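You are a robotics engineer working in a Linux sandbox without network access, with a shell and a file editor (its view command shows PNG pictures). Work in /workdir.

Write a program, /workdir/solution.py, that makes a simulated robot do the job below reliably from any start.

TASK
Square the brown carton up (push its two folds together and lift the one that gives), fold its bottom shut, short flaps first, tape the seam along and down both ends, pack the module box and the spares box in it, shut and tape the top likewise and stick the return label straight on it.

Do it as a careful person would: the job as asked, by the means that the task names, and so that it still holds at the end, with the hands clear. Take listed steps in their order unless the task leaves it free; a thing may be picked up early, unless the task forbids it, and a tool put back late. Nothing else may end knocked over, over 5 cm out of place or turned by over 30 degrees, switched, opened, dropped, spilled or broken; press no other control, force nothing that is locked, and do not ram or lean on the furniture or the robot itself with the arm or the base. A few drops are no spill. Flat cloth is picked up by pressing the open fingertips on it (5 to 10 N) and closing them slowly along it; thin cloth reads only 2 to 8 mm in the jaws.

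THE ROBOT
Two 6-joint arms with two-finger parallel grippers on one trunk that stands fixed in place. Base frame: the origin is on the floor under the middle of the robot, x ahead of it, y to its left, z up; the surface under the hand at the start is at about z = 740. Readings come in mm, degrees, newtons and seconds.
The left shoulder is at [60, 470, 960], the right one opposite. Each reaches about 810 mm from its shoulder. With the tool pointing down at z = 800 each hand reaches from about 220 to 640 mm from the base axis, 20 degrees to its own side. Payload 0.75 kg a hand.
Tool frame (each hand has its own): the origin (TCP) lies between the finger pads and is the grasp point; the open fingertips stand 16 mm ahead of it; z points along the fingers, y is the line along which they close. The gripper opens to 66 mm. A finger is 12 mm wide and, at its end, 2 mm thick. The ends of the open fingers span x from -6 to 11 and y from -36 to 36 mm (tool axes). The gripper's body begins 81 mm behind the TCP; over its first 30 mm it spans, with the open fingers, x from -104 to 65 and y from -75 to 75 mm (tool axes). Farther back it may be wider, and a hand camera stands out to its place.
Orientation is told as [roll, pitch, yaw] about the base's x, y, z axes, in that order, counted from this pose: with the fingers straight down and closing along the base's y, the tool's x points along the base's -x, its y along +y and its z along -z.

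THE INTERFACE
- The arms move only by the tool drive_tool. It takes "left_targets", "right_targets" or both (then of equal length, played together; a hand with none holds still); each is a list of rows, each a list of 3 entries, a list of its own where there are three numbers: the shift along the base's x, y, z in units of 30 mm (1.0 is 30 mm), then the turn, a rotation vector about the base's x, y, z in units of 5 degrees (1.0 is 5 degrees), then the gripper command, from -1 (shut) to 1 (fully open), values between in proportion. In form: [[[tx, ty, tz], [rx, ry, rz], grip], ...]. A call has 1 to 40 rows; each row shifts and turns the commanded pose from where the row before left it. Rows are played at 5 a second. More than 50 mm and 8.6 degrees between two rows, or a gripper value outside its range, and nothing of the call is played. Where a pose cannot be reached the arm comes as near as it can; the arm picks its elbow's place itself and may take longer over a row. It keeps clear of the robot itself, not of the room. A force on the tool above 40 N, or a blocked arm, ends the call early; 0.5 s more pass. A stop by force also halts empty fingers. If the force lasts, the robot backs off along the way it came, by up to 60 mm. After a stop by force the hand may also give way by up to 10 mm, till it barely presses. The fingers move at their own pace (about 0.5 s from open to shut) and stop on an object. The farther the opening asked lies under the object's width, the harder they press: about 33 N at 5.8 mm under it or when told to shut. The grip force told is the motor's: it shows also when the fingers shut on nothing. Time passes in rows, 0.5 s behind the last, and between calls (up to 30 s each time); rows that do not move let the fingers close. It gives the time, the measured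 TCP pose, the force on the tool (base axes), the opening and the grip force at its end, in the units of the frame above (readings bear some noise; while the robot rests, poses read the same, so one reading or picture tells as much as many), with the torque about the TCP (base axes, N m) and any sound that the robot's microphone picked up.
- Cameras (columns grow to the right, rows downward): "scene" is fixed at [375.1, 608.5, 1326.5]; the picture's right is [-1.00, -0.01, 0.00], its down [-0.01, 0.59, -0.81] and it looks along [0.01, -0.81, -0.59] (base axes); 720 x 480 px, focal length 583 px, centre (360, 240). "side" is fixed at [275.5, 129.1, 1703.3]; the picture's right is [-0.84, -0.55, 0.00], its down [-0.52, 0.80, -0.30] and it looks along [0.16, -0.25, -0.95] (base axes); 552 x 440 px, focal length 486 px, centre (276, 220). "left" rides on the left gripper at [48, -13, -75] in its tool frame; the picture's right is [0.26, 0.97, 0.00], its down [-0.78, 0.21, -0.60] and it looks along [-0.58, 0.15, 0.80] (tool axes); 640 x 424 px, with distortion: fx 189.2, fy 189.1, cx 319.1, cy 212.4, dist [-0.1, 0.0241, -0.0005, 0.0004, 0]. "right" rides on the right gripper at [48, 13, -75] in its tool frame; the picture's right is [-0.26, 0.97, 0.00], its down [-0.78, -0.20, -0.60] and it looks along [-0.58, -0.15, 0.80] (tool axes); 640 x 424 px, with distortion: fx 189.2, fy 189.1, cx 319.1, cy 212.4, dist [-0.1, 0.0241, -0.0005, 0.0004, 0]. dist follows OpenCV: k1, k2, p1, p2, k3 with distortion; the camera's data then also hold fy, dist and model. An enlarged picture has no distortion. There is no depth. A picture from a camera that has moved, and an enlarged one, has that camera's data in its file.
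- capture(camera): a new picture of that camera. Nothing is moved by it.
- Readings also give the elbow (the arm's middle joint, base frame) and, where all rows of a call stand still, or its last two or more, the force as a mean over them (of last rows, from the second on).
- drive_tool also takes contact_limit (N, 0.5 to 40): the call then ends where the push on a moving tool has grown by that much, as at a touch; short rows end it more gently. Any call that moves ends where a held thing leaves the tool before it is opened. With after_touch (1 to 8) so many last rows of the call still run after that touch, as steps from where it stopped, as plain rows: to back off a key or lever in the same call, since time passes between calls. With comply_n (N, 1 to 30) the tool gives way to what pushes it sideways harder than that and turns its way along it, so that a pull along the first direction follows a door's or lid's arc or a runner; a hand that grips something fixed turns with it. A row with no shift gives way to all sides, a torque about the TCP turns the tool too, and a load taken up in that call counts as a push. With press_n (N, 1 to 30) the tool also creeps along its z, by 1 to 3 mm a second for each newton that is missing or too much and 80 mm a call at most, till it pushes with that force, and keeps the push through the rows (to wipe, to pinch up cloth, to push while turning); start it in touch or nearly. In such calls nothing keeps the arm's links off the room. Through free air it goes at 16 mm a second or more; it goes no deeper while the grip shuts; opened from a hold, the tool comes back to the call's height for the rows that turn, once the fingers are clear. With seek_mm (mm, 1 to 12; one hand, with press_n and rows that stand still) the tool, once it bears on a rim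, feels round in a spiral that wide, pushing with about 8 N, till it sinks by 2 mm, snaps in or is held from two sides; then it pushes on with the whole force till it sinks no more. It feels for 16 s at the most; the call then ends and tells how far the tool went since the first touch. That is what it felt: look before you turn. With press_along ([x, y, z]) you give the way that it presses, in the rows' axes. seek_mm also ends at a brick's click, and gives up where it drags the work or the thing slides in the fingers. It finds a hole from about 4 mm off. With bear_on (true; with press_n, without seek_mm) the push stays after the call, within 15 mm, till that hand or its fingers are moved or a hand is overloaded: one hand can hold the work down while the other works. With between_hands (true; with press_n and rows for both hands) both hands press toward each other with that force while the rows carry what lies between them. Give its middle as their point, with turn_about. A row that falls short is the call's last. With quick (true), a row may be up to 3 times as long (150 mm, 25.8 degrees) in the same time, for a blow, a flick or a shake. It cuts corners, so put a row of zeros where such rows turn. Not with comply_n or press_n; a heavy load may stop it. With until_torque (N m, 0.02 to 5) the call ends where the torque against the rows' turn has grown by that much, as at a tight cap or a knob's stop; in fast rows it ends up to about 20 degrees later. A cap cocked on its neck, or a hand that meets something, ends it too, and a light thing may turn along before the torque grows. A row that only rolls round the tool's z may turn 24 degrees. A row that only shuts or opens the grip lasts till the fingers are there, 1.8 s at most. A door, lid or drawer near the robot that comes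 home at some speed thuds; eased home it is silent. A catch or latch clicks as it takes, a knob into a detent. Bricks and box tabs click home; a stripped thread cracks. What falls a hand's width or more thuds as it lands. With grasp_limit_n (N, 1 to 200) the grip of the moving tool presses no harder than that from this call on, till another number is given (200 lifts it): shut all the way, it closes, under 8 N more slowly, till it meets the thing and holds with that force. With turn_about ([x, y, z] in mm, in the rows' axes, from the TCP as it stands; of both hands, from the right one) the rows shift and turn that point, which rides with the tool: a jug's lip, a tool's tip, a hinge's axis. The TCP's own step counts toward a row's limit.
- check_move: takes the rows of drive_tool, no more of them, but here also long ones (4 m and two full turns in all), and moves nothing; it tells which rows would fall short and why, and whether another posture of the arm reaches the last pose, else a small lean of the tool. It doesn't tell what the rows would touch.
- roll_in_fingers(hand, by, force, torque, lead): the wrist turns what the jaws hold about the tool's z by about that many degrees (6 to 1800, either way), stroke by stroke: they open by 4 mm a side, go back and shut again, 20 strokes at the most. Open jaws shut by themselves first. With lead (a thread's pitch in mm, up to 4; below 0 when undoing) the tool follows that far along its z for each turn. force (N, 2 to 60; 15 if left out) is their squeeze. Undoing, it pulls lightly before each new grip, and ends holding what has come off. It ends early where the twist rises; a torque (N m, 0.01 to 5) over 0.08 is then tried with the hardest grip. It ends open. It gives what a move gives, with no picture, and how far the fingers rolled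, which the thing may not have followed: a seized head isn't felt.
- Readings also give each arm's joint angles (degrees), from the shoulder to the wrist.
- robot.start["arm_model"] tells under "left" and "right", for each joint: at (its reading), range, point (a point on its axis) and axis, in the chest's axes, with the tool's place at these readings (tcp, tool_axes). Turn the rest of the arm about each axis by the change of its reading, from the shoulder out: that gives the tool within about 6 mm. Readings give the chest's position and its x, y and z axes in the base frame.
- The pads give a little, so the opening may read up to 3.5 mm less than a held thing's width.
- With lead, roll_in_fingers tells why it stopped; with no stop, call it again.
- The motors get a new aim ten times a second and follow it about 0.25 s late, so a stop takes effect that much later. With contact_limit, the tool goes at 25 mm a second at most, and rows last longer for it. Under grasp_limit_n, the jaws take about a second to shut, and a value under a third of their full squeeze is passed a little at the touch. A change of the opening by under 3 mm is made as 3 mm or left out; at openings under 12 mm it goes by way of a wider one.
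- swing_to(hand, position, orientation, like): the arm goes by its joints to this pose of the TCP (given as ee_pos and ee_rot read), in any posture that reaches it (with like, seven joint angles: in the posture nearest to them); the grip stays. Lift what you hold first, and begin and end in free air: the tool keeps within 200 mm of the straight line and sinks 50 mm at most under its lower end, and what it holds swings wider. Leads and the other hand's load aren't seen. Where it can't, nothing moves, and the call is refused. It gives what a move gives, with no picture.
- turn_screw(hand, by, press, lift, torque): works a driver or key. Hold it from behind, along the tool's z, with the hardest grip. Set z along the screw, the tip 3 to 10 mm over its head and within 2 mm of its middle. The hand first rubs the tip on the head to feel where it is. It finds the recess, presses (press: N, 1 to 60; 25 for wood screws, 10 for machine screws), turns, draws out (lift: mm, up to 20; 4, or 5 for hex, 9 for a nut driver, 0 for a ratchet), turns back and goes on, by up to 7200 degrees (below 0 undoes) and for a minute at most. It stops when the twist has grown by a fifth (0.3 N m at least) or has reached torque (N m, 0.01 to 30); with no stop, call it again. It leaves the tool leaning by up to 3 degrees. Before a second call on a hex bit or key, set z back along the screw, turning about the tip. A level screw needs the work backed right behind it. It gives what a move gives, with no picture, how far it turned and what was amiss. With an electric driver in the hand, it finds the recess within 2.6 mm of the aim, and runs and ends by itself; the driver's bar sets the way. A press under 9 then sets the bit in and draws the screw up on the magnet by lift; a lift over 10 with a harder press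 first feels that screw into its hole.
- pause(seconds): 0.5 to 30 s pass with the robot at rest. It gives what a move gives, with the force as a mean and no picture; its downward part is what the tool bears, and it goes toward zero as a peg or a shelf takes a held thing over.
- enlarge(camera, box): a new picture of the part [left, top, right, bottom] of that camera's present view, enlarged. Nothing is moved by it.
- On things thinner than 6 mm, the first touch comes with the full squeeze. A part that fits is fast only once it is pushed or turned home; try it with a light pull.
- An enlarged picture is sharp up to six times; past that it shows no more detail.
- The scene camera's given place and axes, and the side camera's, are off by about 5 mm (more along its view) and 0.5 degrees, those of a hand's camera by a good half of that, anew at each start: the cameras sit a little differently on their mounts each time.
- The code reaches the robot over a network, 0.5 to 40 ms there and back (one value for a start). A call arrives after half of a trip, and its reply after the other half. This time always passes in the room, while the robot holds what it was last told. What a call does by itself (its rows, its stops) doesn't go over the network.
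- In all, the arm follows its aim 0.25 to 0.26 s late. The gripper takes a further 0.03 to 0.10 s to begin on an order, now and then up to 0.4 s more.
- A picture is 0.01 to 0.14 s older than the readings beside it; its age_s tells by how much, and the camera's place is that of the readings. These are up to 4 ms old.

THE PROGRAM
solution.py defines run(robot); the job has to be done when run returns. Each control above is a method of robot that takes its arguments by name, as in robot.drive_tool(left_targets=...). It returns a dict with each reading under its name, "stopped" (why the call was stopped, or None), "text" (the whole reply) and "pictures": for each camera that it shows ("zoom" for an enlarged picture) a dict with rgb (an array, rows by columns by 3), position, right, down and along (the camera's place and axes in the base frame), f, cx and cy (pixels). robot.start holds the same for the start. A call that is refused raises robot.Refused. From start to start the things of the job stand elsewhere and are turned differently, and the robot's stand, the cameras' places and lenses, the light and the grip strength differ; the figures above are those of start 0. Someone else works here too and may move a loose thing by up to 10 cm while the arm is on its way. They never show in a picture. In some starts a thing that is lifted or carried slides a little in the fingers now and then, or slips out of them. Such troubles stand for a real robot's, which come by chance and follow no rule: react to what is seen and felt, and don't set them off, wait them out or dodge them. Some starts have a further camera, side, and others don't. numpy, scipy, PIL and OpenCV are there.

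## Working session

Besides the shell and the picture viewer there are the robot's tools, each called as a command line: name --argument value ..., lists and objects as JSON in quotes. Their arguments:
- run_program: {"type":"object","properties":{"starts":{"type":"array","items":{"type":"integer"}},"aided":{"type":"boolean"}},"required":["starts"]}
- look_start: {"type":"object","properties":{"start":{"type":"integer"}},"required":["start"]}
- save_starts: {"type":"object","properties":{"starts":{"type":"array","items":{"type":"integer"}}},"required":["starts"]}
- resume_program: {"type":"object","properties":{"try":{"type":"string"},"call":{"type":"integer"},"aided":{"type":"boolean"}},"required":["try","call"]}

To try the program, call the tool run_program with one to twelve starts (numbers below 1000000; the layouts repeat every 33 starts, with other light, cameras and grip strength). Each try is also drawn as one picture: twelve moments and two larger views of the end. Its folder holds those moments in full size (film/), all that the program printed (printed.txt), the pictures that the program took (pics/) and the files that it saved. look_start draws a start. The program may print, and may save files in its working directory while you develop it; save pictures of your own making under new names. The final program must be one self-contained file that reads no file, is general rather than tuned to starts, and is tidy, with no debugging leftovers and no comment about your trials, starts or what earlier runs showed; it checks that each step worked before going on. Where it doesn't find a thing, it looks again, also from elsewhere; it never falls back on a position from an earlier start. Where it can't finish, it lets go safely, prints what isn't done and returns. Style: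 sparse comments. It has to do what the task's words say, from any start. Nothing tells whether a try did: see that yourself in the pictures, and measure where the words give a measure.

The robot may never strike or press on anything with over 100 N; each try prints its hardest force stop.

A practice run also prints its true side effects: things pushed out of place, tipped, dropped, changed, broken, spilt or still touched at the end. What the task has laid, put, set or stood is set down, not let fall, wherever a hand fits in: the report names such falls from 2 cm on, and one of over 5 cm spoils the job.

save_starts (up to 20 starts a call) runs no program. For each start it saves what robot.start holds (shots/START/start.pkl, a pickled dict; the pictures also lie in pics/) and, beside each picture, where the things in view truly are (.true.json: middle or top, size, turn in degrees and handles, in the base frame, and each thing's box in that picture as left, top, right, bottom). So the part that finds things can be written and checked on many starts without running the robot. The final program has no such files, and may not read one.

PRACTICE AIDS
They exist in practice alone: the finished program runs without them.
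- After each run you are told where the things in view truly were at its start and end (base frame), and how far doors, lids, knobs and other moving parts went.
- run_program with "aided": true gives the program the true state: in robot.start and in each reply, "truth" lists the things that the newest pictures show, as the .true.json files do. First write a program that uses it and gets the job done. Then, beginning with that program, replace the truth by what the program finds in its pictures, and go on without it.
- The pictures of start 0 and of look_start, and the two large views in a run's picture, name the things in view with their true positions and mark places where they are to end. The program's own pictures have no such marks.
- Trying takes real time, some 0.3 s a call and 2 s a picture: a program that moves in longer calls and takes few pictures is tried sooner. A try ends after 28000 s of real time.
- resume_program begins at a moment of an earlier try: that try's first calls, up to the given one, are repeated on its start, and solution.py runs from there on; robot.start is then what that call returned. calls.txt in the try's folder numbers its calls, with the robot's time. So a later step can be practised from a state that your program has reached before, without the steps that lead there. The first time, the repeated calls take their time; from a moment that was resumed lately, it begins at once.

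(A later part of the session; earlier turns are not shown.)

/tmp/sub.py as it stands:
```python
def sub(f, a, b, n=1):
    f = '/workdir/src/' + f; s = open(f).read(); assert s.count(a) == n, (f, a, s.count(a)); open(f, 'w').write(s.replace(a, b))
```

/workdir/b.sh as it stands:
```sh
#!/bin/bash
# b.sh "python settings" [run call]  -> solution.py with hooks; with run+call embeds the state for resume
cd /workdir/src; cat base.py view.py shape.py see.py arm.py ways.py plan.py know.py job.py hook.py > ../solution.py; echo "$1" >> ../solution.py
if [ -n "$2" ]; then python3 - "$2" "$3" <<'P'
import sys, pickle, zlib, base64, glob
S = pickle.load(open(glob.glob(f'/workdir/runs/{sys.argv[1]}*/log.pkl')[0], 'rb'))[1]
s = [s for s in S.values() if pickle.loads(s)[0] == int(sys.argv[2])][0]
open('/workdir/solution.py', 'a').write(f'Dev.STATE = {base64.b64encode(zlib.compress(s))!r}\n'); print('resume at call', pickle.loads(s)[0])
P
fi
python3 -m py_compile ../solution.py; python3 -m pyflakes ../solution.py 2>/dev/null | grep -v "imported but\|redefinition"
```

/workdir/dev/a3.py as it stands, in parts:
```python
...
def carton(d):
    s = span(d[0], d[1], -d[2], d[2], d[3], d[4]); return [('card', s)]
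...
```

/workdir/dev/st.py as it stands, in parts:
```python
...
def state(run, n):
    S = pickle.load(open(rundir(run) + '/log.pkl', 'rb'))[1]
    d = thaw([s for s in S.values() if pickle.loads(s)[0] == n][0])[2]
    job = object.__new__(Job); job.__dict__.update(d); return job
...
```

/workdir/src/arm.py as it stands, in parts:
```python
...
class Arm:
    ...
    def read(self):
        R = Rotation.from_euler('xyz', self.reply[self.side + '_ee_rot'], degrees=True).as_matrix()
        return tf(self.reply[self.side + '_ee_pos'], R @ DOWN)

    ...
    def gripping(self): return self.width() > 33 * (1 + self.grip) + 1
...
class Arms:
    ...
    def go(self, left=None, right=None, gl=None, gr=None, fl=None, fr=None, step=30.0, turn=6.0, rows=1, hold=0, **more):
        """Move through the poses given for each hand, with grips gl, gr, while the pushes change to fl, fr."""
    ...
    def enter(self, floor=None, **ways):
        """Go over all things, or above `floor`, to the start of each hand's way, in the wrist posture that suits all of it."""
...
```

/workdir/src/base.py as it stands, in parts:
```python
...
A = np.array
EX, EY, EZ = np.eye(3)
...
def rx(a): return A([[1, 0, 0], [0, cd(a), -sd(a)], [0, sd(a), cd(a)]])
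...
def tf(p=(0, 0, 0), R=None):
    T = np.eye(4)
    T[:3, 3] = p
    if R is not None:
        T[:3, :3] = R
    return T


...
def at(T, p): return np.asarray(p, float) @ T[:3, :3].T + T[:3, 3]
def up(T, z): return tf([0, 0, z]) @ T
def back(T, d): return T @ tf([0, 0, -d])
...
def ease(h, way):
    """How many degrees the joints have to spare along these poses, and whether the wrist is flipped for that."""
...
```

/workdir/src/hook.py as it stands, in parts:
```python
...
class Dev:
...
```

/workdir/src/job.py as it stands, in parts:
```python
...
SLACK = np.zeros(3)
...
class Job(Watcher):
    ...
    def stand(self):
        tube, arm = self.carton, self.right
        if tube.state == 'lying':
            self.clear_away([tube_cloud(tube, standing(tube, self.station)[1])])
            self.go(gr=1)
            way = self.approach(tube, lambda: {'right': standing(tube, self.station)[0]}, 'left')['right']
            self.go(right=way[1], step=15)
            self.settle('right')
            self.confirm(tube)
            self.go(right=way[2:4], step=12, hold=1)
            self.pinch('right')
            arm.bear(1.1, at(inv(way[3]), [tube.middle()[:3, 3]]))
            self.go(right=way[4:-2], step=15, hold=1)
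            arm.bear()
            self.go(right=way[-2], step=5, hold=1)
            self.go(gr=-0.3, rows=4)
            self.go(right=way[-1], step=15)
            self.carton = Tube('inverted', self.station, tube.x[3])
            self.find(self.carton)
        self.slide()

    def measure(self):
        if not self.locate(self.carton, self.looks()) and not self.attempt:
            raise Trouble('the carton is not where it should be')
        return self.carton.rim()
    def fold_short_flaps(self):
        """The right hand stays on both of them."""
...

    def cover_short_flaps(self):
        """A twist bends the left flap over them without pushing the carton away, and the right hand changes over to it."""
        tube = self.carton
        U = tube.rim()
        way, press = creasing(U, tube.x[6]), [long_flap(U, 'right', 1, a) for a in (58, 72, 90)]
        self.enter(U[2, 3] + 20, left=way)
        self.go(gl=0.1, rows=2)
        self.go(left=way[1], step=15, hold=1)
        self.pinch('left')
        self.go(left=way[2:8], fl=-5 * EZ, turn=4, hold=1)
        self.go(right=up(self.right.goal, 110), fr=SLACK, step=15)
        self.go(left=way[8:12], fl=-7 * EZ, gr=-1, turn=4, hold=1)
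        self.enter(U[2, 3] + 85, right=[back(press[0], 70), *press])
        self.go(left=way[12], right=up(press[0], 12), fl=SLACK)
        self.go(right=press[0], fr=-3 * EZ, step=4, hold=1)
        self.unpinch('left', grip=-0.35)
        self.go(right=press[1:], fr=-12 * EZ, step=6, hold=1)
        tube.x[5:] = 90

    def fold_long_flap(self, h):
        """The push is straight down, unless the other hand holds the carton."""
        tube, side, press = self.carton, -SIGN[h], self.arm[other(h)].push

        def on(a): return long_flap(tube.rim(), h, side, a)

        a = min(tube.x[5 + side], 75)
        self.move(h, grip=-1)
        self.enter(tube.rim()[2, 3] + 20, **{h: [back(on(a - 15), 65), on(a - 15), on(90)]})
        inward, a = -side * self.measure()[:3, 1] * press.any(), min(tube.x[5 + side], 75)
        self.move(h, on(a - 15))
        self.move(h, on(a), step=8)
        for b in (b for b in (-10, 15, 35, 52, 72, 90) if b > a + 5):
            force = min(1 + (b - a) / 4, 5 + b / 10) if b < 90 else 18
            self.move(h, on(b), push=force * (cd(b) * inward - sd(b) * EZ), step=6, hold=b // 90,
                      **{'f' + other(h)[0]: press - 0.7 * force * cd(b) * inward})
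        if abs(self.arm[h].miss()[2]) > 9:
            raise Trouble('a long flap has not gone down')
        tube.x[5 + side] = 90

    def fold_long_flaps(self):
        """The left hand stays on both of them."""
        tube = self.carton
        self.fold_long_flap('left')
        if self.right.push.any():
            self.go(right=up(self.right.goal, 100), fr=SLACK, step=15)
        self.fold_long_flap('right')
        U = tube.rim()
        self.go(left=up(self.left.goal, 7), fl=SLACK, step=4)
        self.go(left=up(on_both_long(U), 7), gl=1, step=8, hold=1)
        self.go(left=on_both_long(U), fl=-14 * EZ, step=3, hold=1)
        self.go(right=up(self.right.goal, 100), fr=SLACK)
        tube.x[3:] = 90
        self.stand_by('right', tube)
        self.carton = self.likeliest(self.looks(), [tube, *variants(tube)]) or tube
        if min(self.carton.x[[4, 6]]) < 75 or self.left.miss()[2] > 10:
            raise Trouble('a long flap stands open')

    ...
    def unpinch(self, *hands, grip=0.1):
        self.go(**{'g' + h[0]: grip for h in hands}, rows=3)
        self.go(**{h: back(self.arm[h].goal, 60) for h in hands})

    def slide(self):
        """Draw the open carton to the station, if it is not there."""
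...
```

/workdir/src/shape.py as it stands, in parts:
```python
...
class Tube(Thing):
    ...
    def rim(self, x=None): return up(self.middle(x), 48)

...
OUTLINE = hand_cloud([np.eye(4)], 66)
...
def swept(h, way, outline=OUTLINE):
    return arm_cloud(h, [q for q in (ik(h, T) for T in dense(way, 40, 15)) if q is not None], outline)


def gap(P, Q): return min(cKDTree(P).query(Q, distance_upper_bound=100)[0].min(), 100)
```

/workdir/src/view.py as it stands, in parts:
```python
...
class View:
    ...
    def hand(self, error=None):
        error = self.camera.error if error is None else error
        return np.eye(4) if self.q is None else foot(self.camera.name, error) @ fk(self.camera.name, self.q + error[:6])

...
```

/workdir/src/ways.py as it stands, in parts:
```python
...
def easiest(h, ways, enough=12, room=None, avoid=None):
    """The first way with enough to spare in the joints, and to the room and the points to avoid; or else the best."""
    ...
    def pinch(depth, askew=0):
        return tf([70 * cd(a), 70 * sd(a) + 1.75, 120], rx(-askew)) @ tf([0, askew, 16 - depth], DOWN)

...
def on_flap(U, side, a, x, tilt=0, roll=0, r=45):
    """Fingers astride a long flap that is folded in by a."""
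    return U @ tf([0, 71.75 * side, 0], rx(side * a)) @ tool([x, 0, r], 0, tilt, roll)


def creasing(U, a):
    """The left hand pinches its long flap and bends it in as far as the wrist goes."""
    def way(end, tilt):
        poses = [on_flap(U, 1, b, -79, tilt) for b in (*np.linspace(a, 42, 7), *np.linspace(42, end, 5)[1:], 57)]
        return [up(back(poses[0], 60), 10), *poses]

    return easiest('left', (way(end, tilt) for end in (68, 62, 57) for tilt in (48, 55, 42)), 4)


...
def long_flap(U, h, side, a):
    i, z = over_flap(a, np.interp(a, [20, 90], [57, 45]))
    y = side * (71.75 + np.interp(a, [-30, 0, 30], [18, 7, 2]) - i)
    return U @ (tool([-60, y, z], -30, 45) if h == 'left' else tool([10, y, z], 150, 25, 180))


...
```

```bash
cd /workdir; cat src/hook.py; cat src/know.py
```

```text
# ======== development hooks
import pickle, time, traceback, base64, zlib, copy, io
np.set_printoptions(suppress=True, linewidth=200)
class Dev:
    n = 0; log = []; now = {}; out = None; states = {}; STATE = None; override = (); last = 99; pics = 0; tries = 3; first = 0; instead = None; watch = (); shots = []; quiet = False
def say(*a):
    if Dev.out is None: Dev.out = open('log.txt', 'w')
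    t = ' '.join(map(str, a)).replace('. ', ' ').replace('.]', ']').replace('[ ', '[')
    while '  ' in t: t = t.replace('  ', ' ')
    print(f'[{Dev.n}]', t.replace('[ ', '['), file=Dev.out, flush=True)
_call = Arms.call
def call(self, name, **k):
    Dev.n += 1
    r = _call(self, name, **k)
    Dev.reply = r
    if name == 'capture': Dev.shots.append((Dev.n, k['camera']))
    if name == 'capture': Dev.now.update({t['name']: t for t in r.get('truth', [])})
    if name in ('drive_tool', 'swing_to'):
        Dev.now = {}
        hs = [h for h in HANDS if h + '_targets' in k or k.get('hand') == h]
        extra = [f'{a}: {b}'[:150] for a, b in r.items() if not any(w in a for w in ('_ee_', 'contact_force', 'moment', 'gripper_width', 'grip_force', 'joint', 'elbow', 'chest', 'text', 'clock', 'truth', 'pictures', 'mean force', 'so far', 'stopped in')) and b is not None]
        if 'out of reach' in r['text']: extra.append(r['text'][r['text'].index('out of reach'):][:160].replace('\n', ' '))
        fr = [f for f in traceback.extract_stack() if f.name not in ('call', 'go', 'move', 'enter', 'hop', 'settle', 'approach', 'stand_by', 'find', 'feel')][-1]
        say(f'{fr.name[:6]}:{fr.lineno}', 'hop' if name == 'swing_to' else '', ' | '.join(f"{h[0]} {tip(self.arm[h].pose()).round()} e{self.arm[h].miss().round()} {norm(turn_between(self.arm[h].goal, self.arm[h].pose())):.0f}d F{A(r[h + '_contact_force']).round()} w{r[h + '_gripper_width']}" for h in hs), *extra)
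        if fr.name in Dev.watch and not Dev.now:
            Dev.n += 1; Dev.shots.append((Dev.n, 'scene')); t = true_carton({t['name']: t for t in _call(self, 'capture', camera='scene')['truth']})
            if t: say('   true', t[0][:3, 3].round(), f'yaw{yaw_of(t[0]):.0f} rise{np.degrees(np.arcsin(t[0][2, 0])):.0f} a{t[1]:.0f}', *(f'{k}{v[1]:.0f}' for k, v in t[2].items() if abs(v[1]) > 3))
    return r
Arms.call = call
_look = Arms.look
def look(self, h):
    v = _look(self, h); v.n = Dev.n; return v
Arms.look = look
NAMES = {'brown carton': 'fw', **{f'brown carton {n} wall': n[0] + 'w' for n in ('left', 'right', 'back')},
         **{f'brown carton {n} {e} flap': n[0] + e[0] for n in ('left', 'right', 'back', 'front') for e in ('top', 'bottom')}}
def true_carton(now):
    t = {NAMES[n]: v for n, v in now.items() if n in NAMES}
    if len(t) < 3: return None
    a = ([t[n]['now'] for n in ('lw', 'rw') if n in t] + [180 - t[n]['now'] for n in ('bw',) if n in t] + [90])[0]
    c = [A([-100, 0, 3.5]), A([100, 0, 3.5])]; c += [c[1] + 140 * A([cd(a), 0, sd(a)]), c[0] + 140 * A([cd(a), 0, sd(a)])]
    M, hinge = {}, {}
    for i, n in enumerate('frbl'):
        p, q = c[i], c[(i + 1) % 4]; u = unit(q - p); m = np.cross(u, EY); H = 44 if i % 2 else 48
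        W = tf((p + q) / 2 - 1.75 * m - (c[0] + c[2]) / 2, np.column_stack([u, EY, m])); M[n + 'w'] = W[:3, 3]
        for e, s in (('b', -1), ('t', 1)):
            hinge[n + e] = at(W, [0, s * H, 0])
            if n + e in t: M[n + e] = at(W @ tf([0, s * H, 0], rx(s * t[n + e]['now'])), [0, s * 36, 0])
    P, Q = A([M[n] for n in t]), A([t[n]['centre'] for n in t], float)
    R = Rotation.align_vectors(Q - Q.mean(0), P - P.mean(0))[0].as_matrix(); B = tf(Q.mean(0) - R @ P.mean(0), R)
    return B, a, {n: (at(B, p), t[n]['now'] if n in t else np.nan) for n, p in hinge.items()}
def true_x(thing, now):
    if thing.name == 'carton':
        r = true_carton(now)
        if r is None: return None, ''
        B, a, flaps = r; state = getattr(thing, 'state', 'flat')
        if state in ('flat', 'lying'):
            C = B @ tf([-70 * cd(a), 0, -3.5 - 70 * sd(a)]); x = A([*C[:2, 3], yaw_of(C), a, 0, 0, 0, 0])
            return x[:len(thing.x)], f'z{C[2, 3]:.0f} a{a:.0f} up{B[2, 2]:.2f}'
        x = A([*B[:2, 3], thing.x[2] + wrap(yaw_of(B) - thing.x[2], 180), a if B[2, 1] < 0 else 180 - a, 0, 0, 0, 0]); U = place(x, B[2, 3] + 46)
        for i, p in enumerate(([0, -72, 0], [102, 0, 0], [0, 72, 0], [-102, 0, 0])): x[4 + i] = min(flaps.values(), key=lambda f: norm(f[0] - at(U, p)))[1]
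        return x, f'z{B[2, 3]:.0f} up{B[2, 1]:.3f}'
    g = now.get({'tape gun': 'blue tape gun', 'label feeder': 'return label'}.get(thing.name, thing.name))
    if g is None: return None, ''
    return A([*g['centre'][:2], thing.x[2] + wrap(g['yaw'] - thing.x[2], thing.period)]), f"z{g['centre'][2]:.0f} t{g['tilt']}"
def light(views):
    out = []
    for v in views:
        w = copy.copy(v); w.rgb = w.sorted = None; w.camera = copy.deepcopy(v.camera); out.append(w)
    return out
_locate = Watcher.locate
def locate(self, thing, views, within=130):
    e = dict(n=Dev.n, thing=copy.deepcopy(thing), others=copy.deepcopy(self.things(thing)), views=light(views), now=dict(Dev.now))
    ok = _locate(self, thing, views, within); x, note = true_x(thing, Dev.now); e.update(true=x, got=thing.x.copy()); Dev.log.append(e)
    if ok or not Dev.quiet: say('SEE', thing.name, getattr(thing, 'state', ''), thing.x.round(), f'm{thing.match:.2f} s{thing.score:.0f}', '' if ok else 'LOST', *(('err', (thing.x - x).round(), note) if x is not None else ()))
    if x is not None and (getattr(thing, 'state', thing.name) in Dev.override): thing.x = np.where(np.isnan(x), thing.x, x); return True
    return ok
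Watcher.locate = locate
_likeliest = Watcher.likeliest
def likeliest(self, views, variants, within=130):
    if len(variants) == 1: return _likeliest(self, views, variants, within)
    global say
    keep, said = say, []
    say = lambda *a: said.append(a)
    try: t = _likeliest(self, views, variants, within)
    finally: say = keep
    say(*said[variants.index(t) if t else 0], 'of', [int(v.score) for v in variants]); return t
Watcher.likeliest = likeliest
_in_hand = Watcher.in_hand
def in_hand(self, h, thing, grip, *cameras):
    G = _in_hand(self, h, thing, grip, *cameras); D = G @ inv(grip); g = Dev.now.get({'tape gun': 'blue tape gun'}.get(thing.name, thing.name)); T = self.arm[h].pose() @ G
    note = ''
    if g and 'gun' in thing.name: note = f"err centre {((at(T, [0, 0, 29]) - g['centre']) @ T[:3, :3]).round()} handle {((at(T, [-93, -16, 29]) - g['handles'][0]) @ T[:3, :3]).round()}"
    elif thing.name == 'label':
        g = Dev.now.get('return label'); note = g and f"err {(T[:3, 3] - g['centre']).round()} yaw {wrap(yaw_of(T) - g['yaw'], 180):.0f} tilt {np.degrees(np.arccos(T[2, 2])):.0f} vs {g['tilt']}"
    elif g: note = f"err {(at(T, [0, 0, thing.size[2] / 2]) - g['centre']).round()} yaw {wrap(yaw_of(T) - g['yaw'], 180):.0f} tilt {g['tilt']}"
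    say('HELD', thing.name, D[:3, 3].round(1), vr(D[:3, :3]).round(1), note); return G
Watcher.in_hand = in_hand
class Loader(pickle.Unpickler):
    def find_class(self, module, name): return globals()[name] if name in ('Arm', 'Camera', 'Thing', 'Tube', 'View', 'Held') else super().find_class(module, name)
class Saver(pickle.Pickler):
    def reducer_override(self, o):
        if type(o).__name__ in ('Arm', 'Camera', 'Thing', 'Tube', 'View', 'Held'):
            import types
            return types.SimpleNamespace, (), {**{k: v for k, v in o.__dict__.items() if k != 'reply'}, 'cls': type(o).__name__}
        return NotImplemented
def freeze(o):
    f = io.BytesIO(); Saver(f).dump(o); return f.getvalue()
def thaw(data):
    import types
    memo = {}
    def fix(o):
        if isinstance(o, types.SimpleNamespace):
            if id(o) not in memo:
                n = memo[id(o)] = object.__new__(globals()[o.cls]); n.__dict__.update({k: fix(v) for k, v in o.__dict__.items() if k != 'cls'})
            return memo[id(o)]
        if isinstance(o, dict): return {k: fix(v) for k, v in o.items()}
        return type(o)(map(fix, o)) if isinstance(o, (list, tuple)) else o
    keep = pickle.loads(data); return fix(keep)
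def keep(job): Dev.states[Dev.n] = freeze((Dev.n, Dev.i, {k: v for k, v in job.__dict__.items() if k not in ('robot', 'reply')}))
def marked(name):
    f = getattr(Job, name)
    def g(self, *a, **k):
        if Dev.n not in Dev.states: keep(self)
        say('MARK', name); return f(self, *a, **k)
    setattr(Job, name, g)
for _name in ('touch_folds', 'fold_short_flaps', 'tape', 'let_go'): marked(_name)
def run(robot):
    job = Job(robot)
    if Dev.STATE:
        Dev.n, Dev.first, d = thaw(zlib.decompress(base64.b64decode(Dev.STATE))); job.__dict__.update(d)
        for arm in job.arm.values(): arm.reply = robot.start
    try:
        for i, (what, step) in list(enumerate(job.steps()))[Dev.first:Dev.last + 1]:
            Dev.i = i; keep(job); say('STEP', i, what)
            if i == Dev.first and Dev.instead: step = lambda: Dev.instead(job)
            for job.attempt in range(Dev.tries):
                try:
                    if job.attempt and i: job.review()
                    step(); break
                except Trouble as why:
                    where = ' '.join(f'{f.name}:{f.lineno}' for f in traceback.extract_tb(why.__traceback__)[1:])
                    print(f'[{Dev.n}] {i} {str(why)[:110]}'); say('TROUBLE', str(why)[:100], where); job.looks()
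                    try: job.let_go()
                    except Trouble as why: say('TROUBLE in let_go', why)
            else: print('Not done', i); return
    except Exception: say('CRASH', traceback.format_exc()); raise
    finally: open('log.pkl', 'wb').write(freeze((Dev.log, Dev.states, Dev.shots)))
def only_tape(job):
    job.tape(); job.carton = Tube(job.carton.state, job.carton.x, 90, [90] * 4, taped=True); job.find(job.carton)

# ---------------------------------------------------------------- keeping track of things

SURVEY = [(((400, 220), 400, -10, 10, 0), ((380, -200), 400, 20, 10, 0)),
          (((400, 120), 400, -40, 25, 80), ((400, -170), 400, 80, 30, 50)),
          (((420, 100), 400, -10, 30, -70), ((400, -170), 380, 100, 35, -70)),
          (((400, -80), 400, -90, 30, -90), ((460, -480), 360, 0, 8, 0)),
          (((400, -120), 400, -80, 35, 0), ((450, -450), 380, -10, 25, 90)),
          (((400, -80), 380, -100, 40, 110), ((400, -300), 400, 100, 30, 150)),
          (((350, 20), 330, -50, 5, 90), ((400, -350), 380, 60, 35, 0))]


class Watcher(Arms):
    def __init__(self, robot):
        super().__init__(robot)
        self.carton, self.gun, self.feeder = flat_carton(), tape_gun(), label_feeder()
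        self.boxes = [box('module box', 'pink', (160, 52, 30)), box('spares box', 'green', (95, 50, 32))]
        self.away = []

    def things(self, *without):
        gone = [t.name for t in (*without, *self.away)]
        return [t for t in (self.carton, *self.boxes, self.gun, self.feeder) if t.name not in gone]

    def room(self, *without): return Room(self.unknown, self.things(*without))
    def looks(self): return [self.look(camera) for camera in (*HANDS, 'scene')]

    def tour(self, floor=None, higher=0):
        views = []
        for i, pair in enumerate(SURVEY):
            self.enter(floor, **{h: [eye([*p, BENCH + higher], *r)] for h, (p, *r) in zip(HANDS, pair)})
            views += self.looks() if i in (1, 3) else [self.look(h) for h in HANDS]
        return views

    def survey(self):
        """Find all things, and from them what is amiss in the arms and cameras."""
        cameras, things = [self.left.camera, self.right.camera, self.scene], self.things()
        for higher in (0, 50):
            views = self.tour(920, higher)
            for camera in cameras:
                camera.balance([v.rgb for v in views if v.camera is camera])
            align(views, things[:4])
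            for thing in things:
                thing.x, thing.match = spot(views, thing)
            if min(t.match for t in things) > 0.35:
                fit(views, things, cameras)
                if min(t.match for t in things) > 0.5:
                    break
        else:
            raise Trouble(f'the {min(things, key=lambda t: t.match).name} is not to be seen')
        for arm in self.arm.values():
            arm.calibrate()
        self.front, self.unknown = heights(views, things)
        self.station = A([np.clip(self.front + 170, 380, 430), -178, -46])

    def locate(self, thing, views, within=130):
        """Fit the thing to these views, from its last place and else from where it is spotted; tells if it was seen."""
        old, results = thing.x, []
        for afresh in (False, True):
            if afresh:
                x, share = spot(views, thing, old, within)
                if share < 0.35:
                    break
                thing.x = np.r_[x[:2], old[2] + wrap(x[2] - old[2], thing.period), old[3:]]
            fit(views, [thing], others=self.things(thing))
            results.append((thing.support * thing.match, thing.match, thing.x))
            if thing.match > 0.8:
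                break
        thing.score, thing.match, x = max(results, key=lambda r: r[0])
        thing.x = x if thing.match > 0.5 else old
        return thing.match > 0.5

    def likeliest(self, views, variants, within=130):
        """The variant of a thing that fits best, if any does; the first is the one expected."""
        found = [t for t in variants if self.locate(t, views, within)]
        return max(found, key=lambda t: t.score * (1.1 if t is variants[0] else 1), default=None)

    def lookout(self, h, thing, avoid=None):
        return easiest(h, lookouts(h, thing.faces(thing.x).mean((0, 1))), 12, self.room(), avoid)

    def stand_by(self, h, thing, way=()):
        """Bring that hand where it sees the thing and leaves the other one free to go its way."""
        busy = self.arm[other(h)]
        self.enter(**{h: self.lookout(h, thing, swept(busy.side, way or [busy.goal], busy.outline))})

    def find(self, thing, *variants):
        """Look for a thing from both sides, and else everywhere; returns the variant of it that fits best."""
        h = HANDS[int(thing.x[1] > 0)]
        first = self.lookout(h, thing)
        self.enter(**{h: first, other(h): self.lookout(other(h), thing, swept(h, first))})
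        for within in (250, 999):
            found = self.likeliest(self.looks() if within < 999 else self.tour(higher=70), [thing, *variants], within)
            if found:
                return found
        raise Trouble(f'the {thing.name} is not to be seen')

    def review(self):
        """See which state the carton is in."""
        seen = self.find(self.carton, *variants(self.carton))
        self.carton = flat_carton(seen.x[:3]) if seen.state == 'lying' and seen.x[3] < 7 else seen

    def confirm(self, thing):
        """A last look before the hand touches the thing."""
        old = thing.x
        if self.locate(thing, self.looks()) and norm(thing.x[:3] - old[:3]) > 10:
            raise Trouble(f'the {thing.name} has moved')
        thing.x = old

    def approach(self, thing, plan, idle=None):
        """Go to the start of the ways that plan() gives, and from there plan again with a new look at the thing."""
        ways = plan()
        for _ in range(4):
            if idle:
                busy = self.arm[other(idle)]
                ways[idle] = self.lookout(idle, thing, swept(busy.side, ways[busy.side], busy.outline))
            self.enter(**ways)
            if not self.locate(thing, self.looks()):
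                self.find(thing)
            ways = plan()
            if all(norm(way[0][:3, 3] - self.arm[h].goal[:3, 3]) < 25 and norm(turn_between(way[0], self.arm[h].goal)) < 14
                   for h, way in ways.items()):
                self.enter(0, **ways)
                return ways
        raise Trouble(f'the {thing.name} does not stay in one place')

    def in_hand(self, h, thing, grip, *cameras):
        """The thing's pose in the tool's frame, from the expected one."""
        views = [self.look(camera) for camera in (h, *cameras)]
        held = Held(thing, views[0].hand(), grip)
        fit(views, [held], others=self.things())
        return inv(held.hand) @ held.pose() if held.match > 0.5 else grip
```

```bash
cd /workdir; cat > /tmp/x.py <<'P'
Dev.tries = 1; Dev.last = 3; Dev.watch = ('cover', 'unpinch'); Dev.quiet = True
def cover(self):
    tube = self.carton
    self.fold_short_flaps()
    U = tube.rim()
    way, press = creasing(U, tube.x[6]), [long_flap(U, 'right', 1, a) for a in (58, 64, 72, 80, 90)]
    self.enter(U[2, 3] + 20, left=way)
    self.go(gl=0.1, rows=2)
    self.go(left=way[1], step=15, hold=1)
    self.pinch('left')
    self.go(left=way[2:8], fl=-5 * EZ, turn=4, hold=1)
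    self.go(right=up(self.right.goal, 110), fr=SLACK, step=15)
    self.go(left=way[8:12], fl=-7 * EZ, gr=-1, turn=4, hold=1)
    self.enter(U[2, 3] + 85, right=[back(press[0], 70), *press])
    self.go(left=way[12], right=up(press[0], 12), fl=SLACK)
    self.go(right=press[0], fr=-3 * EZ, step=4, hold=1)
    self.unpinch('left', grip=-0.35)
    for i, p in enumerate(press[1:]):
        self.go(right=p, fr=-(5 + 2.3 * i) * EZ, step=6, hold=1)
Dev.instead = cover
P
./b.sh "$(cat /tmp/x.py)" 102_start1 156
```

```text
resume at call 156
```

resume_program --try "runs/102_start1" --call 156 --aided true

```text
start 1: the program ran to its end; ended at 345 s after 49 calls; force stops 0; side effects: rc carton back is still touched; rc carton back bottom is still touched; picture: runs/106_start1/film.png
truly, at the start (base frame, mm): brown carton middle [426.0, -99.0, 742.0], turned -57.0 degrees; module box middle [409.0, 139.0, 755.0], turned -25.0 degrees; brown carton inside top [390.0, -122.0, 813.0], turned -57.0 degrees; spares box middle [367.0, 277.0, 756.0], turned 149.0 degrees; return label middle [566.0, 150.0, 815.0], turned -96.0 degrees; brown carton left bottom flap middle [342.0, -118.0, 748.0], turned to 0.0 degrees (shut 90.0, open 0.0); brown carton front bottom flap middle [356.0, -145.0, 742.0], turned to 0.0 degrees (shut 90.0, open 0.0); brown carton left top flap middle [476.0, -30.0, 748.0], turned to 0.0 degrees (shut 90.0, open 0.0); brown carton left wall middle [409.0, -74.0, 748.0], turned to 2.0 degrees (shut 90.0, open 0.0); label feeder middle [598.0, 147.0, 777.0], turned -96.0 degrees; brown carton front top flap middle [496.0, -53.0, 742.0], turned to 0.0 degrees (shut 90.0, open 0.0); brown carton back bottom flap middle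 [432.0, -262.0, 751.0], turned to 0.0 degrees (shut 90.0, open 0.0); brown carton back wall middle [503.0, -216.0, 751.0], turned to 178.0 degrees (shut 90.0, open 0.0); brown carton right bottom flap middle [452.0, -285.0, 744.0], turned to -0.0 degrees (shut 90.0, open 0.0); power socket middle [425.0, 410.0, 749.0], turned 3.0 degrees; brown carton right wall middle [519.0, -241.0, 744.0], turned to 2.0 degrees (shut 90.0, open 0.0)
truly, at the end (base frame, mm): brown carton middle [330.0, -257.0, 859.0], turned -49.0 degrees; module box middle [444.0, 178.0, 755.0], turned 45.0 degrees; brown carton inside top [384.0, -210.0, 901.0], turned -49.0 degrees; spares box middle [367.0, 277.0, 756.0], turned 149.0 degrees; return label middle [566.0, 150.0, 815.0], turned -96.0 degrees; brown carton back bottom flap middle [421.0, -181.0, 933.0], turned to 43.6 degrees (shut 90.0, open 0.0); brown carton back wall middle [440.0, -165.0, 859.0], turned to 91.4 degrees (shut 90.0, open 0.0); brown carton right bottom flap middle [429.0, -260.0, 905.0], turned to 87.4 degrees (shut 90.0, open 0.0); brown carton left bottom flap middle [340.0, -161.0, 907.0], turned to 84.7 degrees (shut 90.0, open 0.0); brown carton left wall middle [318.0, -134.0, 859.0], turned to 88.6 degrees (shut 90.0, open 0.0); brown carton right wall middle [452.0, -287.0, 859.0], turned to 88.6 degrees (shut 90.0, open 0.0); brown carton front bottom flap middle [330.0, -257.0, 943.0], turned to 1.1 degrees (shut 90.0, open 0.0); brown carton back top flap middle [439.0, -165.0, 775.0], turned to 0.8 degrees (shut 90.0, open 0.0); brown carton left top flap middle [318.0, -134.0, 779.0], turned to 0.0 degrees (shut 90.0, open 0.0); brown carton right top flap middle [452.0, -287.0, 779.0], turned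 to -0.0 degrees (shut 90.0, open 0.0); brown carton front top flap middle [330.0, -257.0, 775.0], turned to 1.0 degrees (shut 90.0, open 0.0)
truly, parts that move: brown carton left bottom flap turns from 90 (shut) to 0 (open) degrees: 0 at the start, 0 to 109.4 on the way, 84.7 at the end; brown carton front bottom flap turns from 90 (shut) to 0 (open) degrees: 0 at the start, 0 to 1.1 on the way, 1.1 at the end; brown carton left top flap turns from 90 (shut) to 0 (open) degrees: 0 at the start, 0 to 0 on the way, 0 at the end; brown carton left wall turns from 90 (shut) to 0 (open) degrees: 2 at the start, 2 to 90 on the way, 88.6 at the end; brown carton front top flap turns from 90 (shut) to 0 (open) degrees: 0 at the start, -0.7 to 2 on the way, 1 at the end; brown carton back bottom flap turns from 90 (shut) to 0 (open) degrees: 0 at the start, -0.6 to 68.3 on the way, 43.6 at the end; brown carton back wall turns from 90 (shut) to 0 (open) degrees: 178 at the start, 90 to 178 on the way, 91.4 at the end; brown carton right bottom flap turns from 90 (shut) to 0 (open) degrees: -0 at the start, -0 to 110 on the way, 87.4 at the end
```

```bash
cd /workdir; W=170 ./L 106 180 215
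```

```text
[180]  true [419 -180 859] yaw-44 rise0 a90 rb110 lb97
[181] pinch:1728 l [410 -72 955] e[0 0 2] 1d F[-6 12 -1] w2.5
[182] cover:2037 l [389 -93 944] e[-2 -2 3] 1d F[-1 11 7] w2.5
[183]  true [419 -180 859] yaw-44 rise0 a90 rb110 bb39 lb96
[184] cover:2038 r [422 -185 996] e[0 0 -2] F[0 -1 -6] o
[185]  true [419 -180 859] yaw-44 rise0 a89 rb86 bb39 lb85
[186] cover:2039 l [380 -102 925] e[-3 -3 0] 1d F[-1 6 8] w2.5 | r [422 -184 1000] e[1 0 2] 1d F[-2 -1 -5]
[187]  true [419 -179 859] yaw-45 rise0 a89 rb88 bb68 lb88
[188] cover:2040 r [456 -189 999] e[0 -1 -3] 1d F[4 2 5]
[189]  true [419 -179 859] yaw-45 rise0 a89 rb88 bb68 lb88
[190] cover:2041 l [383 -99 934] e[-2 -2 1] F[3 -19 -1] w2.5 | r [448 -160 950] e[0 0 0] 1d F[3 1 4]
[191]  true [419 -179 859] yaw-45 rise0 a89 rb88 bb56 lb87
[192] cover:2042 r [447 -160 936] e[-1 0 -1] 1d F[-2 0 5]
[193]  true [418 -179 859] yaw-45 rise0 a89 rb88 bb56 lb87
[194] unpinc:1733 l [384 -96 933] e[-1 0 0] 1d F[2 -13 -2] w21.4
[195]  true [406 -192 859] yaw-47 rise0 a89 rb87 bb42 lb85
[196] unpinc:1734 l [325 -92 950] e[-5 -3 -4] 1d F[3 -18 -3] w21.4
[197]  true [406 -192 859] yaw-47 rise0 a89 rb87 bb42 lb85
[198] cover:2045 r [445 -161 928] e[-2 0 -5] 1d F[6 2 6]
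[199]  true [400 -198 859] yaw-48 rise0 a89 rb87 bb42 lb85
[200] cover:2045 r [443 -164 919] e[-2 -2 -7] 1d F[3 2 6]
[201]  true [392 -205 859] yaw-48 rise0 a89 rb87 bb42 lb85
[202] cover:2045 r [442 -166 909] e[-3 -3 -11] 2d F[3 3 6]
[203]  true [383 -212 859] yaw-49 rise0 a89 rb87 bb42 lb84
[204] cover:2045 r [444 -165 908] e[-2 -2 -4] 1d F[5 2 17]
[205]  true [385 -211 859] yaw-49 rise0 a89 rb87 bb44 lb85
```

```bash
cd /workdir; grep -n "OUTLINE" -A7 src/base.py | head -60; grep -n "def swept" -A4 src/*.py; grep -n "def tool" -A5 src/base.py; cat dev/st.py | head -30
```

```text
src/shape.py:179:def swept(h, way, outline=OUTLINE):
src/shape.py-180-    return arm_cloud(h, [q for q in (ik(h, T) for T in dense(way, 40, 15)) if q is not None], outline)
src/shape.py-181-
src/shape.py-182-
src/shape.py-183-def gap(P, Q): return min(cKDTree(P).query(Q, distance_upper_bound=100)[0].min(), 100)
60:def tool(p, head, tilt=0.0, roll=0.0):
61-    """Fingertips at p, leaning by `tilt` so that they point toward `head`; `roll` turns about the fingers."""
62-    R = rz(head) @ ry(-tilt) @ rz(roll) @ DOWN
63-    return tf(A(p, float) - 16 * R[:, 2], R)
64-
65-
import glob, time, sys, json
from PIL import Image
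for f in 'base view shape see arm ways plan know job hook'.split(): exec(open(f'/workdir/src/{f}.py').read())
np.set_printoptions(suppress=True, linewidth=220, precision=1)
def rundir(run): return glob.glob(f'/workdir/runs/{run}*')[0]
def state(run, n):
    S = pickle.load(open(rundir(run) + '/log.pkl', 'rb'))[1]
    d = thaw([s for s in S.values() if pickle.loads(s)[0] == n][0])[2]
    job = object.__new__(Job); job.__dict__.update(d); return job
def sees(run): return thaw(open(rundir(run) + '/log.pkl', 'rb').read())[0]
def pics(run):
    shots = pickle.load(open(rundir(run) + '/log.pkl', 'rb'))[2]
    files = sorted(glob.glob(rundir(run) + '/pics/*.png'), key=lambda f: int(f.split('/')[-1].split('_')[0]))[-len(shots):]
    assert all(f.endswith(c + '.png') for f, (_, c) in zip(files, shots))
    return {n: f for f, (n, _) in zip(files, shots)}
def rgb(f): return A(Image.open(f).convert('RGB'))
def lit(run, views):
    P = pics(run)
    for v in views: v.rgb = rgb(P[v.n])
    return views
def sheet(ims, cols, out='/tmp/o.png'):
    h, w = max(i.shape[0] for i in ims), max(i.shape[1] for i in ims); W = np.zeros((h * -(-len(ims) // cols), w * cols, 3), np.uint8)
    for k, i in enumerate(ims): W[k // cols * h:k // cols * h + i.shape[0], k % cols * w:k % cols * w + i.shape[1]] = i
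    Image.fromarray(W).save(out)
```

```bash
cd /workdir; sed -n 150,183p src/shape.py; cat > /tmp/g.py <<'P'
exec(open('/workdir/dev/st.py').read())
job = state('102_start1', 156); U = job.carton.rim()
def flapcloud(side, a): return at(U @ tf([0, 71.75*side, 0], rx(side*a)), A([[x, 0, r] for x in np.arange(-100, 101, 5.) for r in np.arange(0, 73, 6.)]))
for a in (42, 50, 57, 62):
    for tilt in (42, 48, 55):
        T = on_flap(U, 1, a, -79, tilt); H = at(T, OUTLINE)
        print(a, tilt, 'ease', round(ease('left', [T])[0]), 'flap', [round(gap(H, flapcloud(-1, b))) for b in (0, 20, 40, 60, 90)],
              'hand', [round(gap(swept('left', [T, T]), swept('right', [R, R]))) for R in [back(long_flap(U, 'right', -1, -15), 65)] + [long_flap(U, 'right', -1, b) for b in (-15, 15, 50, 90)]],
              'back', round(gap(swept('left', [T, back(T, 60)]), swept('right', [long_flap(U, 'right', -1, 90)] * 2))))
P
python3 /tmp/g.py
```

```text
    def __init__(self, thing, hand, in_hand):
        super().__init__(thing.name, thing.period, thing.parts)
        self.hand, self.in_hand, self.x, self.sigma = hand, in_hand, np.zeros(6), A([5, 1, 5, 1, 6, 1.0])

    def pose(self, x=None): return nudge(self.hand, self.x if x is None else x) @ self.in_hand


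BODY = cloud(np.vstack([block([0, 0, -94], [36, 146, 32]), block([47.5, 0, -87.5], [35, 60, 45]),
                        block([-61, 0, -117.5], [86, 48, 45]), block([0, 0, -170], [60, 60, 120])]), 20)


def hand_cloud(way, opening=0.0):
    fingers = [[x, s * (opening / 2 + 2 + 0.445 * min(d, 70)), 16 - d] for d in range(0, 90, 14) for s in (-1, 1) for x in (-4 - d / 7, 9 + d / 10)]
    return np.vstack([at(T, np.vstack([BODY, fingers])) for T in dense(way, 25, 12)])


OUTLINE = hand_cloud([np.eye(4)], 66)


def arm_cloud(h, Q, outline=OUTLINE):
    """Points on the whole arm at each of these joint angles."""
    out = []
    for T, P, _ in (chain(h, q) for q in Q):
        links = np.vstack([np.linspace(P[0], P[2], 7), np.linspace(P[2], P[3], 7)])
        out += [at(T, outline), (links[:, None] + 40 * np.vstack([np.eye(3), -np.eye(3)])).reshape(-1, 3)]
    return np.vstack(out)


def swept(h, way, outline=OUTLINE):
    return arm_cloud(h, [q for q in (ik(h, T) for T in dense(way, 40, 15)) if q is not None], outline)


def gap(P, Q): return min(cKDTree(P).query(Q, distance_upper_bound=100)[0].min(), 100)
42 42 ease 23 flap [28, 18, 11, 2, 12] hand [100, 67, 54, 52, 63] back 63
42 48 ease 27 flap [34, 26, 17, 6, 12] hand [100, 80, 69, 67, 77] back 77
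42 55 ease 30 flap [41, 34, 24, 11, 11] hand [100, 97, 87, 85, 93] back 93
50 42 ease 19 flap [21, 20, 16, 8, 7] hand [98, 68, 53, 52, 64] back 64
50 48 ease 23 flap [25, 27, 23, 14, 6] hand [100, 81, 68, 67, 78] back 78
50 55 ease 27 flap [34, 36, 29, 19, 6] hand [100, 98, 87, 85, 91] back 91
57 42 ease 16 flap [16, 23, 20, 17, 3] hand [97, 67, 58, 59, 66] back 66
57 48 ease 20 flap [20, 30, 27, 22, 2] hand [100, 80, 72, 73, 79] back 79
57 55 ease 24 flap [29, 38, 36, 28, 4] hand [100, 97, 89, 89, 92] back 92
62 42 ease 13 flap [18, 25, 25, 23, 9] hand [97, 65, 63, 66, 68] back 68
62 48 ease 18 flap [24, 33, 32, 29, 9] hand [100, 80, 79, 81, 82] back 82
62 55 ease 22 flap [33, 41, 41, 35, 9] hand [100, 98, 96, 95, 93] back 93
```

```bash
cd /workdir/src; PYTHONPATH=/tmp python3 - <<'P'
from sub import sub
s = open('job.py').read()
i, j = s.index("    def cover_short_flaps(self):"), s.index("    def fold_long_flap(self, h):")
s = s[:i] + '''    def take_long_flap(self):
        """A twist bends the left flap over the short ones without pushing the carton away, and frees the right hand."""
        tube = self.carton
        U = tube.rim()
        way = creasing(U, min(tube.x[6], 57))
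        self.enter(U[2, 3] + 20, left=way)
        self.go(gl=0.1, rows=2)
        self.go(left=way[1], step=15, hold=1)
        self.pinch('left')
        self.go(left=way[2:8], fl=-5 * EZ, turn=4, hold=1)
        if self.right.push.any():
            self.go(right=up(self.right.goal, 110), fr=SLACK, step=15)
        self.go(left=way[8:], turn=4, hold=1)
        tube.x[5:] = 90, 57, 90

''' + s[j:]
open('job.py', 'w').write(s)
sub('job.py', '''        self.fold_long_flap('left')
        if self.right.push.any():
            self.go(right=up(self.right.goal, 100), fr=SLACK, step=15)
        self.fold_long_flap('right')
''', '''        self.fold_long_flap('right')
        if self.left.gripping():
            self.go(fl=SLACK)
            self.unpinch('left', grip=-0.35)
            self.go(left=up(self.left.goal, 45))
            tube.x[6] = 30
        self.fold_long_flap('left')
''')
sub('job.py', '''            self.slide()
        if max(self.carton.x[[4, 6]]) < 41:
            self.fold_short_flaps()
            self.cover_short_flaps()
''', '''            self.slide()
            if max(self.carton.x[[4, 6]]) < 41:
                self.fold_short_flaps()
            self.take_long_flap()
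''')
sub('ways.py', '''    """The left hand pinches its long flap and bends it in as far as the wrist goes."""
    def way(end, tilt):
        poses = [on_flap(U, 1, b, -79, tilt) for b in (*np.linspace(a, 42, 7), *np.linspace(42, end, 5)[1:], 57)]
        return [up(back(poses[0], 60), 10), *poses]

    return easiest('left', (way(end, tilt) for end in (68, 62, 57) for tilt in (48, 55, 42)), 4)
''', '''    """The left hand pinches its long flap at the angle a and bends it in."""
    def way(tilt):
        poses = [on_flap(U, 1, b, -79, tilt) for b in (*np.linspace(a, max(a, 42), 7), *np.linspace(max(a, 42), 57, 4)[1:])]
        return [up(back(poses[0], 60), 10), *poses]

    return easiest('left', map(way, (48, 55, 42)), 4)
''')
P
cd ..; grep -n "def swing" -A22 src/base.py; ./b.sh "Dev.tries = 1; Dev.last = 3; Dev.watch = ('take_long_flap', 'unpinch', 'fold_long_flap', 'fold_long_flaps'); Dev.instead = lambda j: (j.fold_short_flaps(), j.take_long_flap(), j.fold_long_flaps(), j.let_go(), j.review(), j.take_long_flap(), j.fold_long_flaps())" 102_start1 156
```

```text
156:def swing(h, q0, q1, floor, outline):
157-    """Joint angles from q0 to q1: the wrist goes round the shoulder, with the hand's outline above floor(points)."""
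158-    wrists = [at(fk(h, q), [0, 0, -HAND]) - SHOULDER[h] for q in (q0, q1)]
159-    w0, w1 = (A([norm(w[:2]), w[2]]) for w in wrists)
160-    n = int(max(np.abs(q1 - q0).max() / 4, norm(w1 - w0) / 25)) + 1
161-
162-    def angles(s, more):
163-        w = w0 + s * (w1 - w0) + more
164-        w *= min(1, (UPPER + FORE - 1) / norm(w))
165-        q = q0 + s * (q1 - q0)
166-        q[1:3] = ik(h, tf(SHOULDER[h] + [w[0], 0, w[1] + HAND]))[1:3]
167-        return q
168-
169-    def lack(q):
170-        P = at(fk(h, q), outline)
171-        return np.maximum([150 - norm((P - SHOULDER[h])[:, :2]).min(), (floor(P) - P[:, 2]).max()], 0)
172-
173-    def rise(s, more):
174-        return [angles(s, more * k) for k in np.arange(0, 1, 25 / max(norm(more), 25))]
175-
176-    S, more = np.linspace(0, 1, n + 1), np.zeros((n + 1, 2))
177-    for _ in range(3):
178-        more += [lack(angles(s, m)) for s, m in zip(S, more)]
resume at call 156
```

resume_program --try "runs/102_start1" --call 156 --aided true

```text
start 1: the program ran to its end; ended at 458 s after 162 calls; force stops 0; side effects: rc carton back bottom is still touched; rc carton front bottom is still touched; picture: runs/107_start1/film.png
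truly, at the start (base frame, mm): brown carton middle [426.0, -99.0, 742.0], turned -57.0 degrees; module box middle [409.0, 139.0, 755.0], turned -25.0 degrees; brown carton inside top [390.0, -122.0, 813.0], turned -57.0 degrees; spares box middle [367.0, 277.0, 756.0], turned 149.0 degrees; return label middle [566.0, 150.0, 815.0], turned -96.0 degrees; brown carton left bottom flap middle [342.0, -118.0, 748.0], turned to 0.0 degrees (shut 90.0, open 0.0); brown carton front bottom flap middle [356.0, -145.0, 742.0], turned to 0.0 degrees (shut 90.0, open 0.0); brown carton left top flap middle [476.0, -30.0, 748.0], turned to 0.0 degrees (shut 90.0, open 0.0); brown carton left wall middle [409.0, -74.0, 748.0], turned to 2.0 degrees (shut 90.0, open 0.0); label feeder middle [598.0, 147.0, 777.0], turned -96.0 degrees; brown carton front top flap middle [496.0, -53.0, 742.0], turned to 0.0 degrees (shut 90.0, open 0.0); brown carton back bottom flap middle [432.0, -262.0, 751.0], turned to 0.0 degrees (shut 90.0, open 0.0); brown carton back wall middle [503.0, -216.0, 751.0], turned to 178.0 degrees (shut 90.0, open 0.0); brown carton right bottom flap middle [452.0, -285.0, 744.0], turned to -0.0 degrees (shut 90.0, open 0.0); power socket middle [425.0, 410.0, 749.0], turned 3.0 degrees; brown carton right wall middle [519.0, -241.0, 744.0], turned to 2.0 degrees (shut 90.0, open 0.0)
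truly, at the end (base frame, mm): brown carton middle [333.0, -215.0, 859.0], turned -56.0 degrees; module box middle [444.0, 178.0, 755.0], turned 45.0 degrees; brown carton inside top [392.0, -175.0, 901.0], turned -56.0 degrees; spares box middle [367.0, 277.0, 756.0], turned 149.0 degrees; return label middle [566.0, 150.0, 815.0], turned -96.0 degrees; brown carton left bottom flap middle [354.0, -120.0, 903.0], turned to 90.0 degrees (shut 90.0, open 0.0); brown carton back bottom flap middle [422.0, -155.0, 907.0], turned to 90.3 degrees (shut 90.0, open 0.0); brown carton left wall middle [335.0, -91.0, 859.0], turned to 89.6 degrees (shut 90.0, open 0.0); brown carton front bottom flap middle [362.0, -195.0, 907.0], turned to 90.3 degrees (shut 90.0, open 0.0); brown carton back wall middle [452.0, -134.0, 859.0], turned to 90.4 degrees (shut 90.0, open 0.0); brown carton right bottom flap middle [430.0, -229.0, 904.0], turned to 90.0 degrees (shut 90.0, open 0.0); brown carton left top flap middle [335.0, -91.0, 779.0], turned to -0.0 degrees (shut 90.0, open 0.0); brown carton back top flap middle [453.0, -134.0, 775.0], turned to -2.6 degrees (shut 90.0, open 0.0); brown carton right wall middle [450.0, -259.0, 860.0], turned to 89.6 degrees (shut 90.0, open 0.0); brown carton front top flap middle [335.0, -214.0, 775.0], turned to 4.5 degrees (shut 90.0, open 0.0); brown carton right top flap middle [450.0, -259.0, 780.0], turned to 0.0 degrees (shut 90.0, open 0.0)
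truly, parts that move: brown carton left bottom flap turns from 90 (shut) to 0 (open) degrees: 0 at the start, 0 to 109.4 on the way, 90 at the end; brown carton front bottom flap turns from 90 (shut) to 0 (open) degrees: 0 at the start, 0 to 90.4 on the way, 90.3 at the end; brown carton left top flap turns from 90 (shut) to 0 (open) degrees: 0 at the start, 0 to 0 on the way, -0 at the end; brown carton left wall turns from 90 (shut) to 0 (open) degrees: 2 at the start, 2 to 89.9 on the way, 89.6 at the end; brown carton front top flap turns from 90 (shut) to 0 (open) degrees: 0 at the start, -0.1 to 8.3 on the way, 4.5 at the end; brown carton back bottom flap turns from 90 (shut) to 0 (open) degrees: 0 at the start, -0.6 to 90.4 on the way, 90.3 at the end; brown carton back wall turns from 90 (shut) to 0 (open) degrees: 178 at the start, 90.1 to 178 on the way, 90.4 at the end; brown carton right bottom flap turns from 90 (shut) to 0 (open) degrees: -0 at the start, -0 to 108.9 on the way, 90 at the end
```

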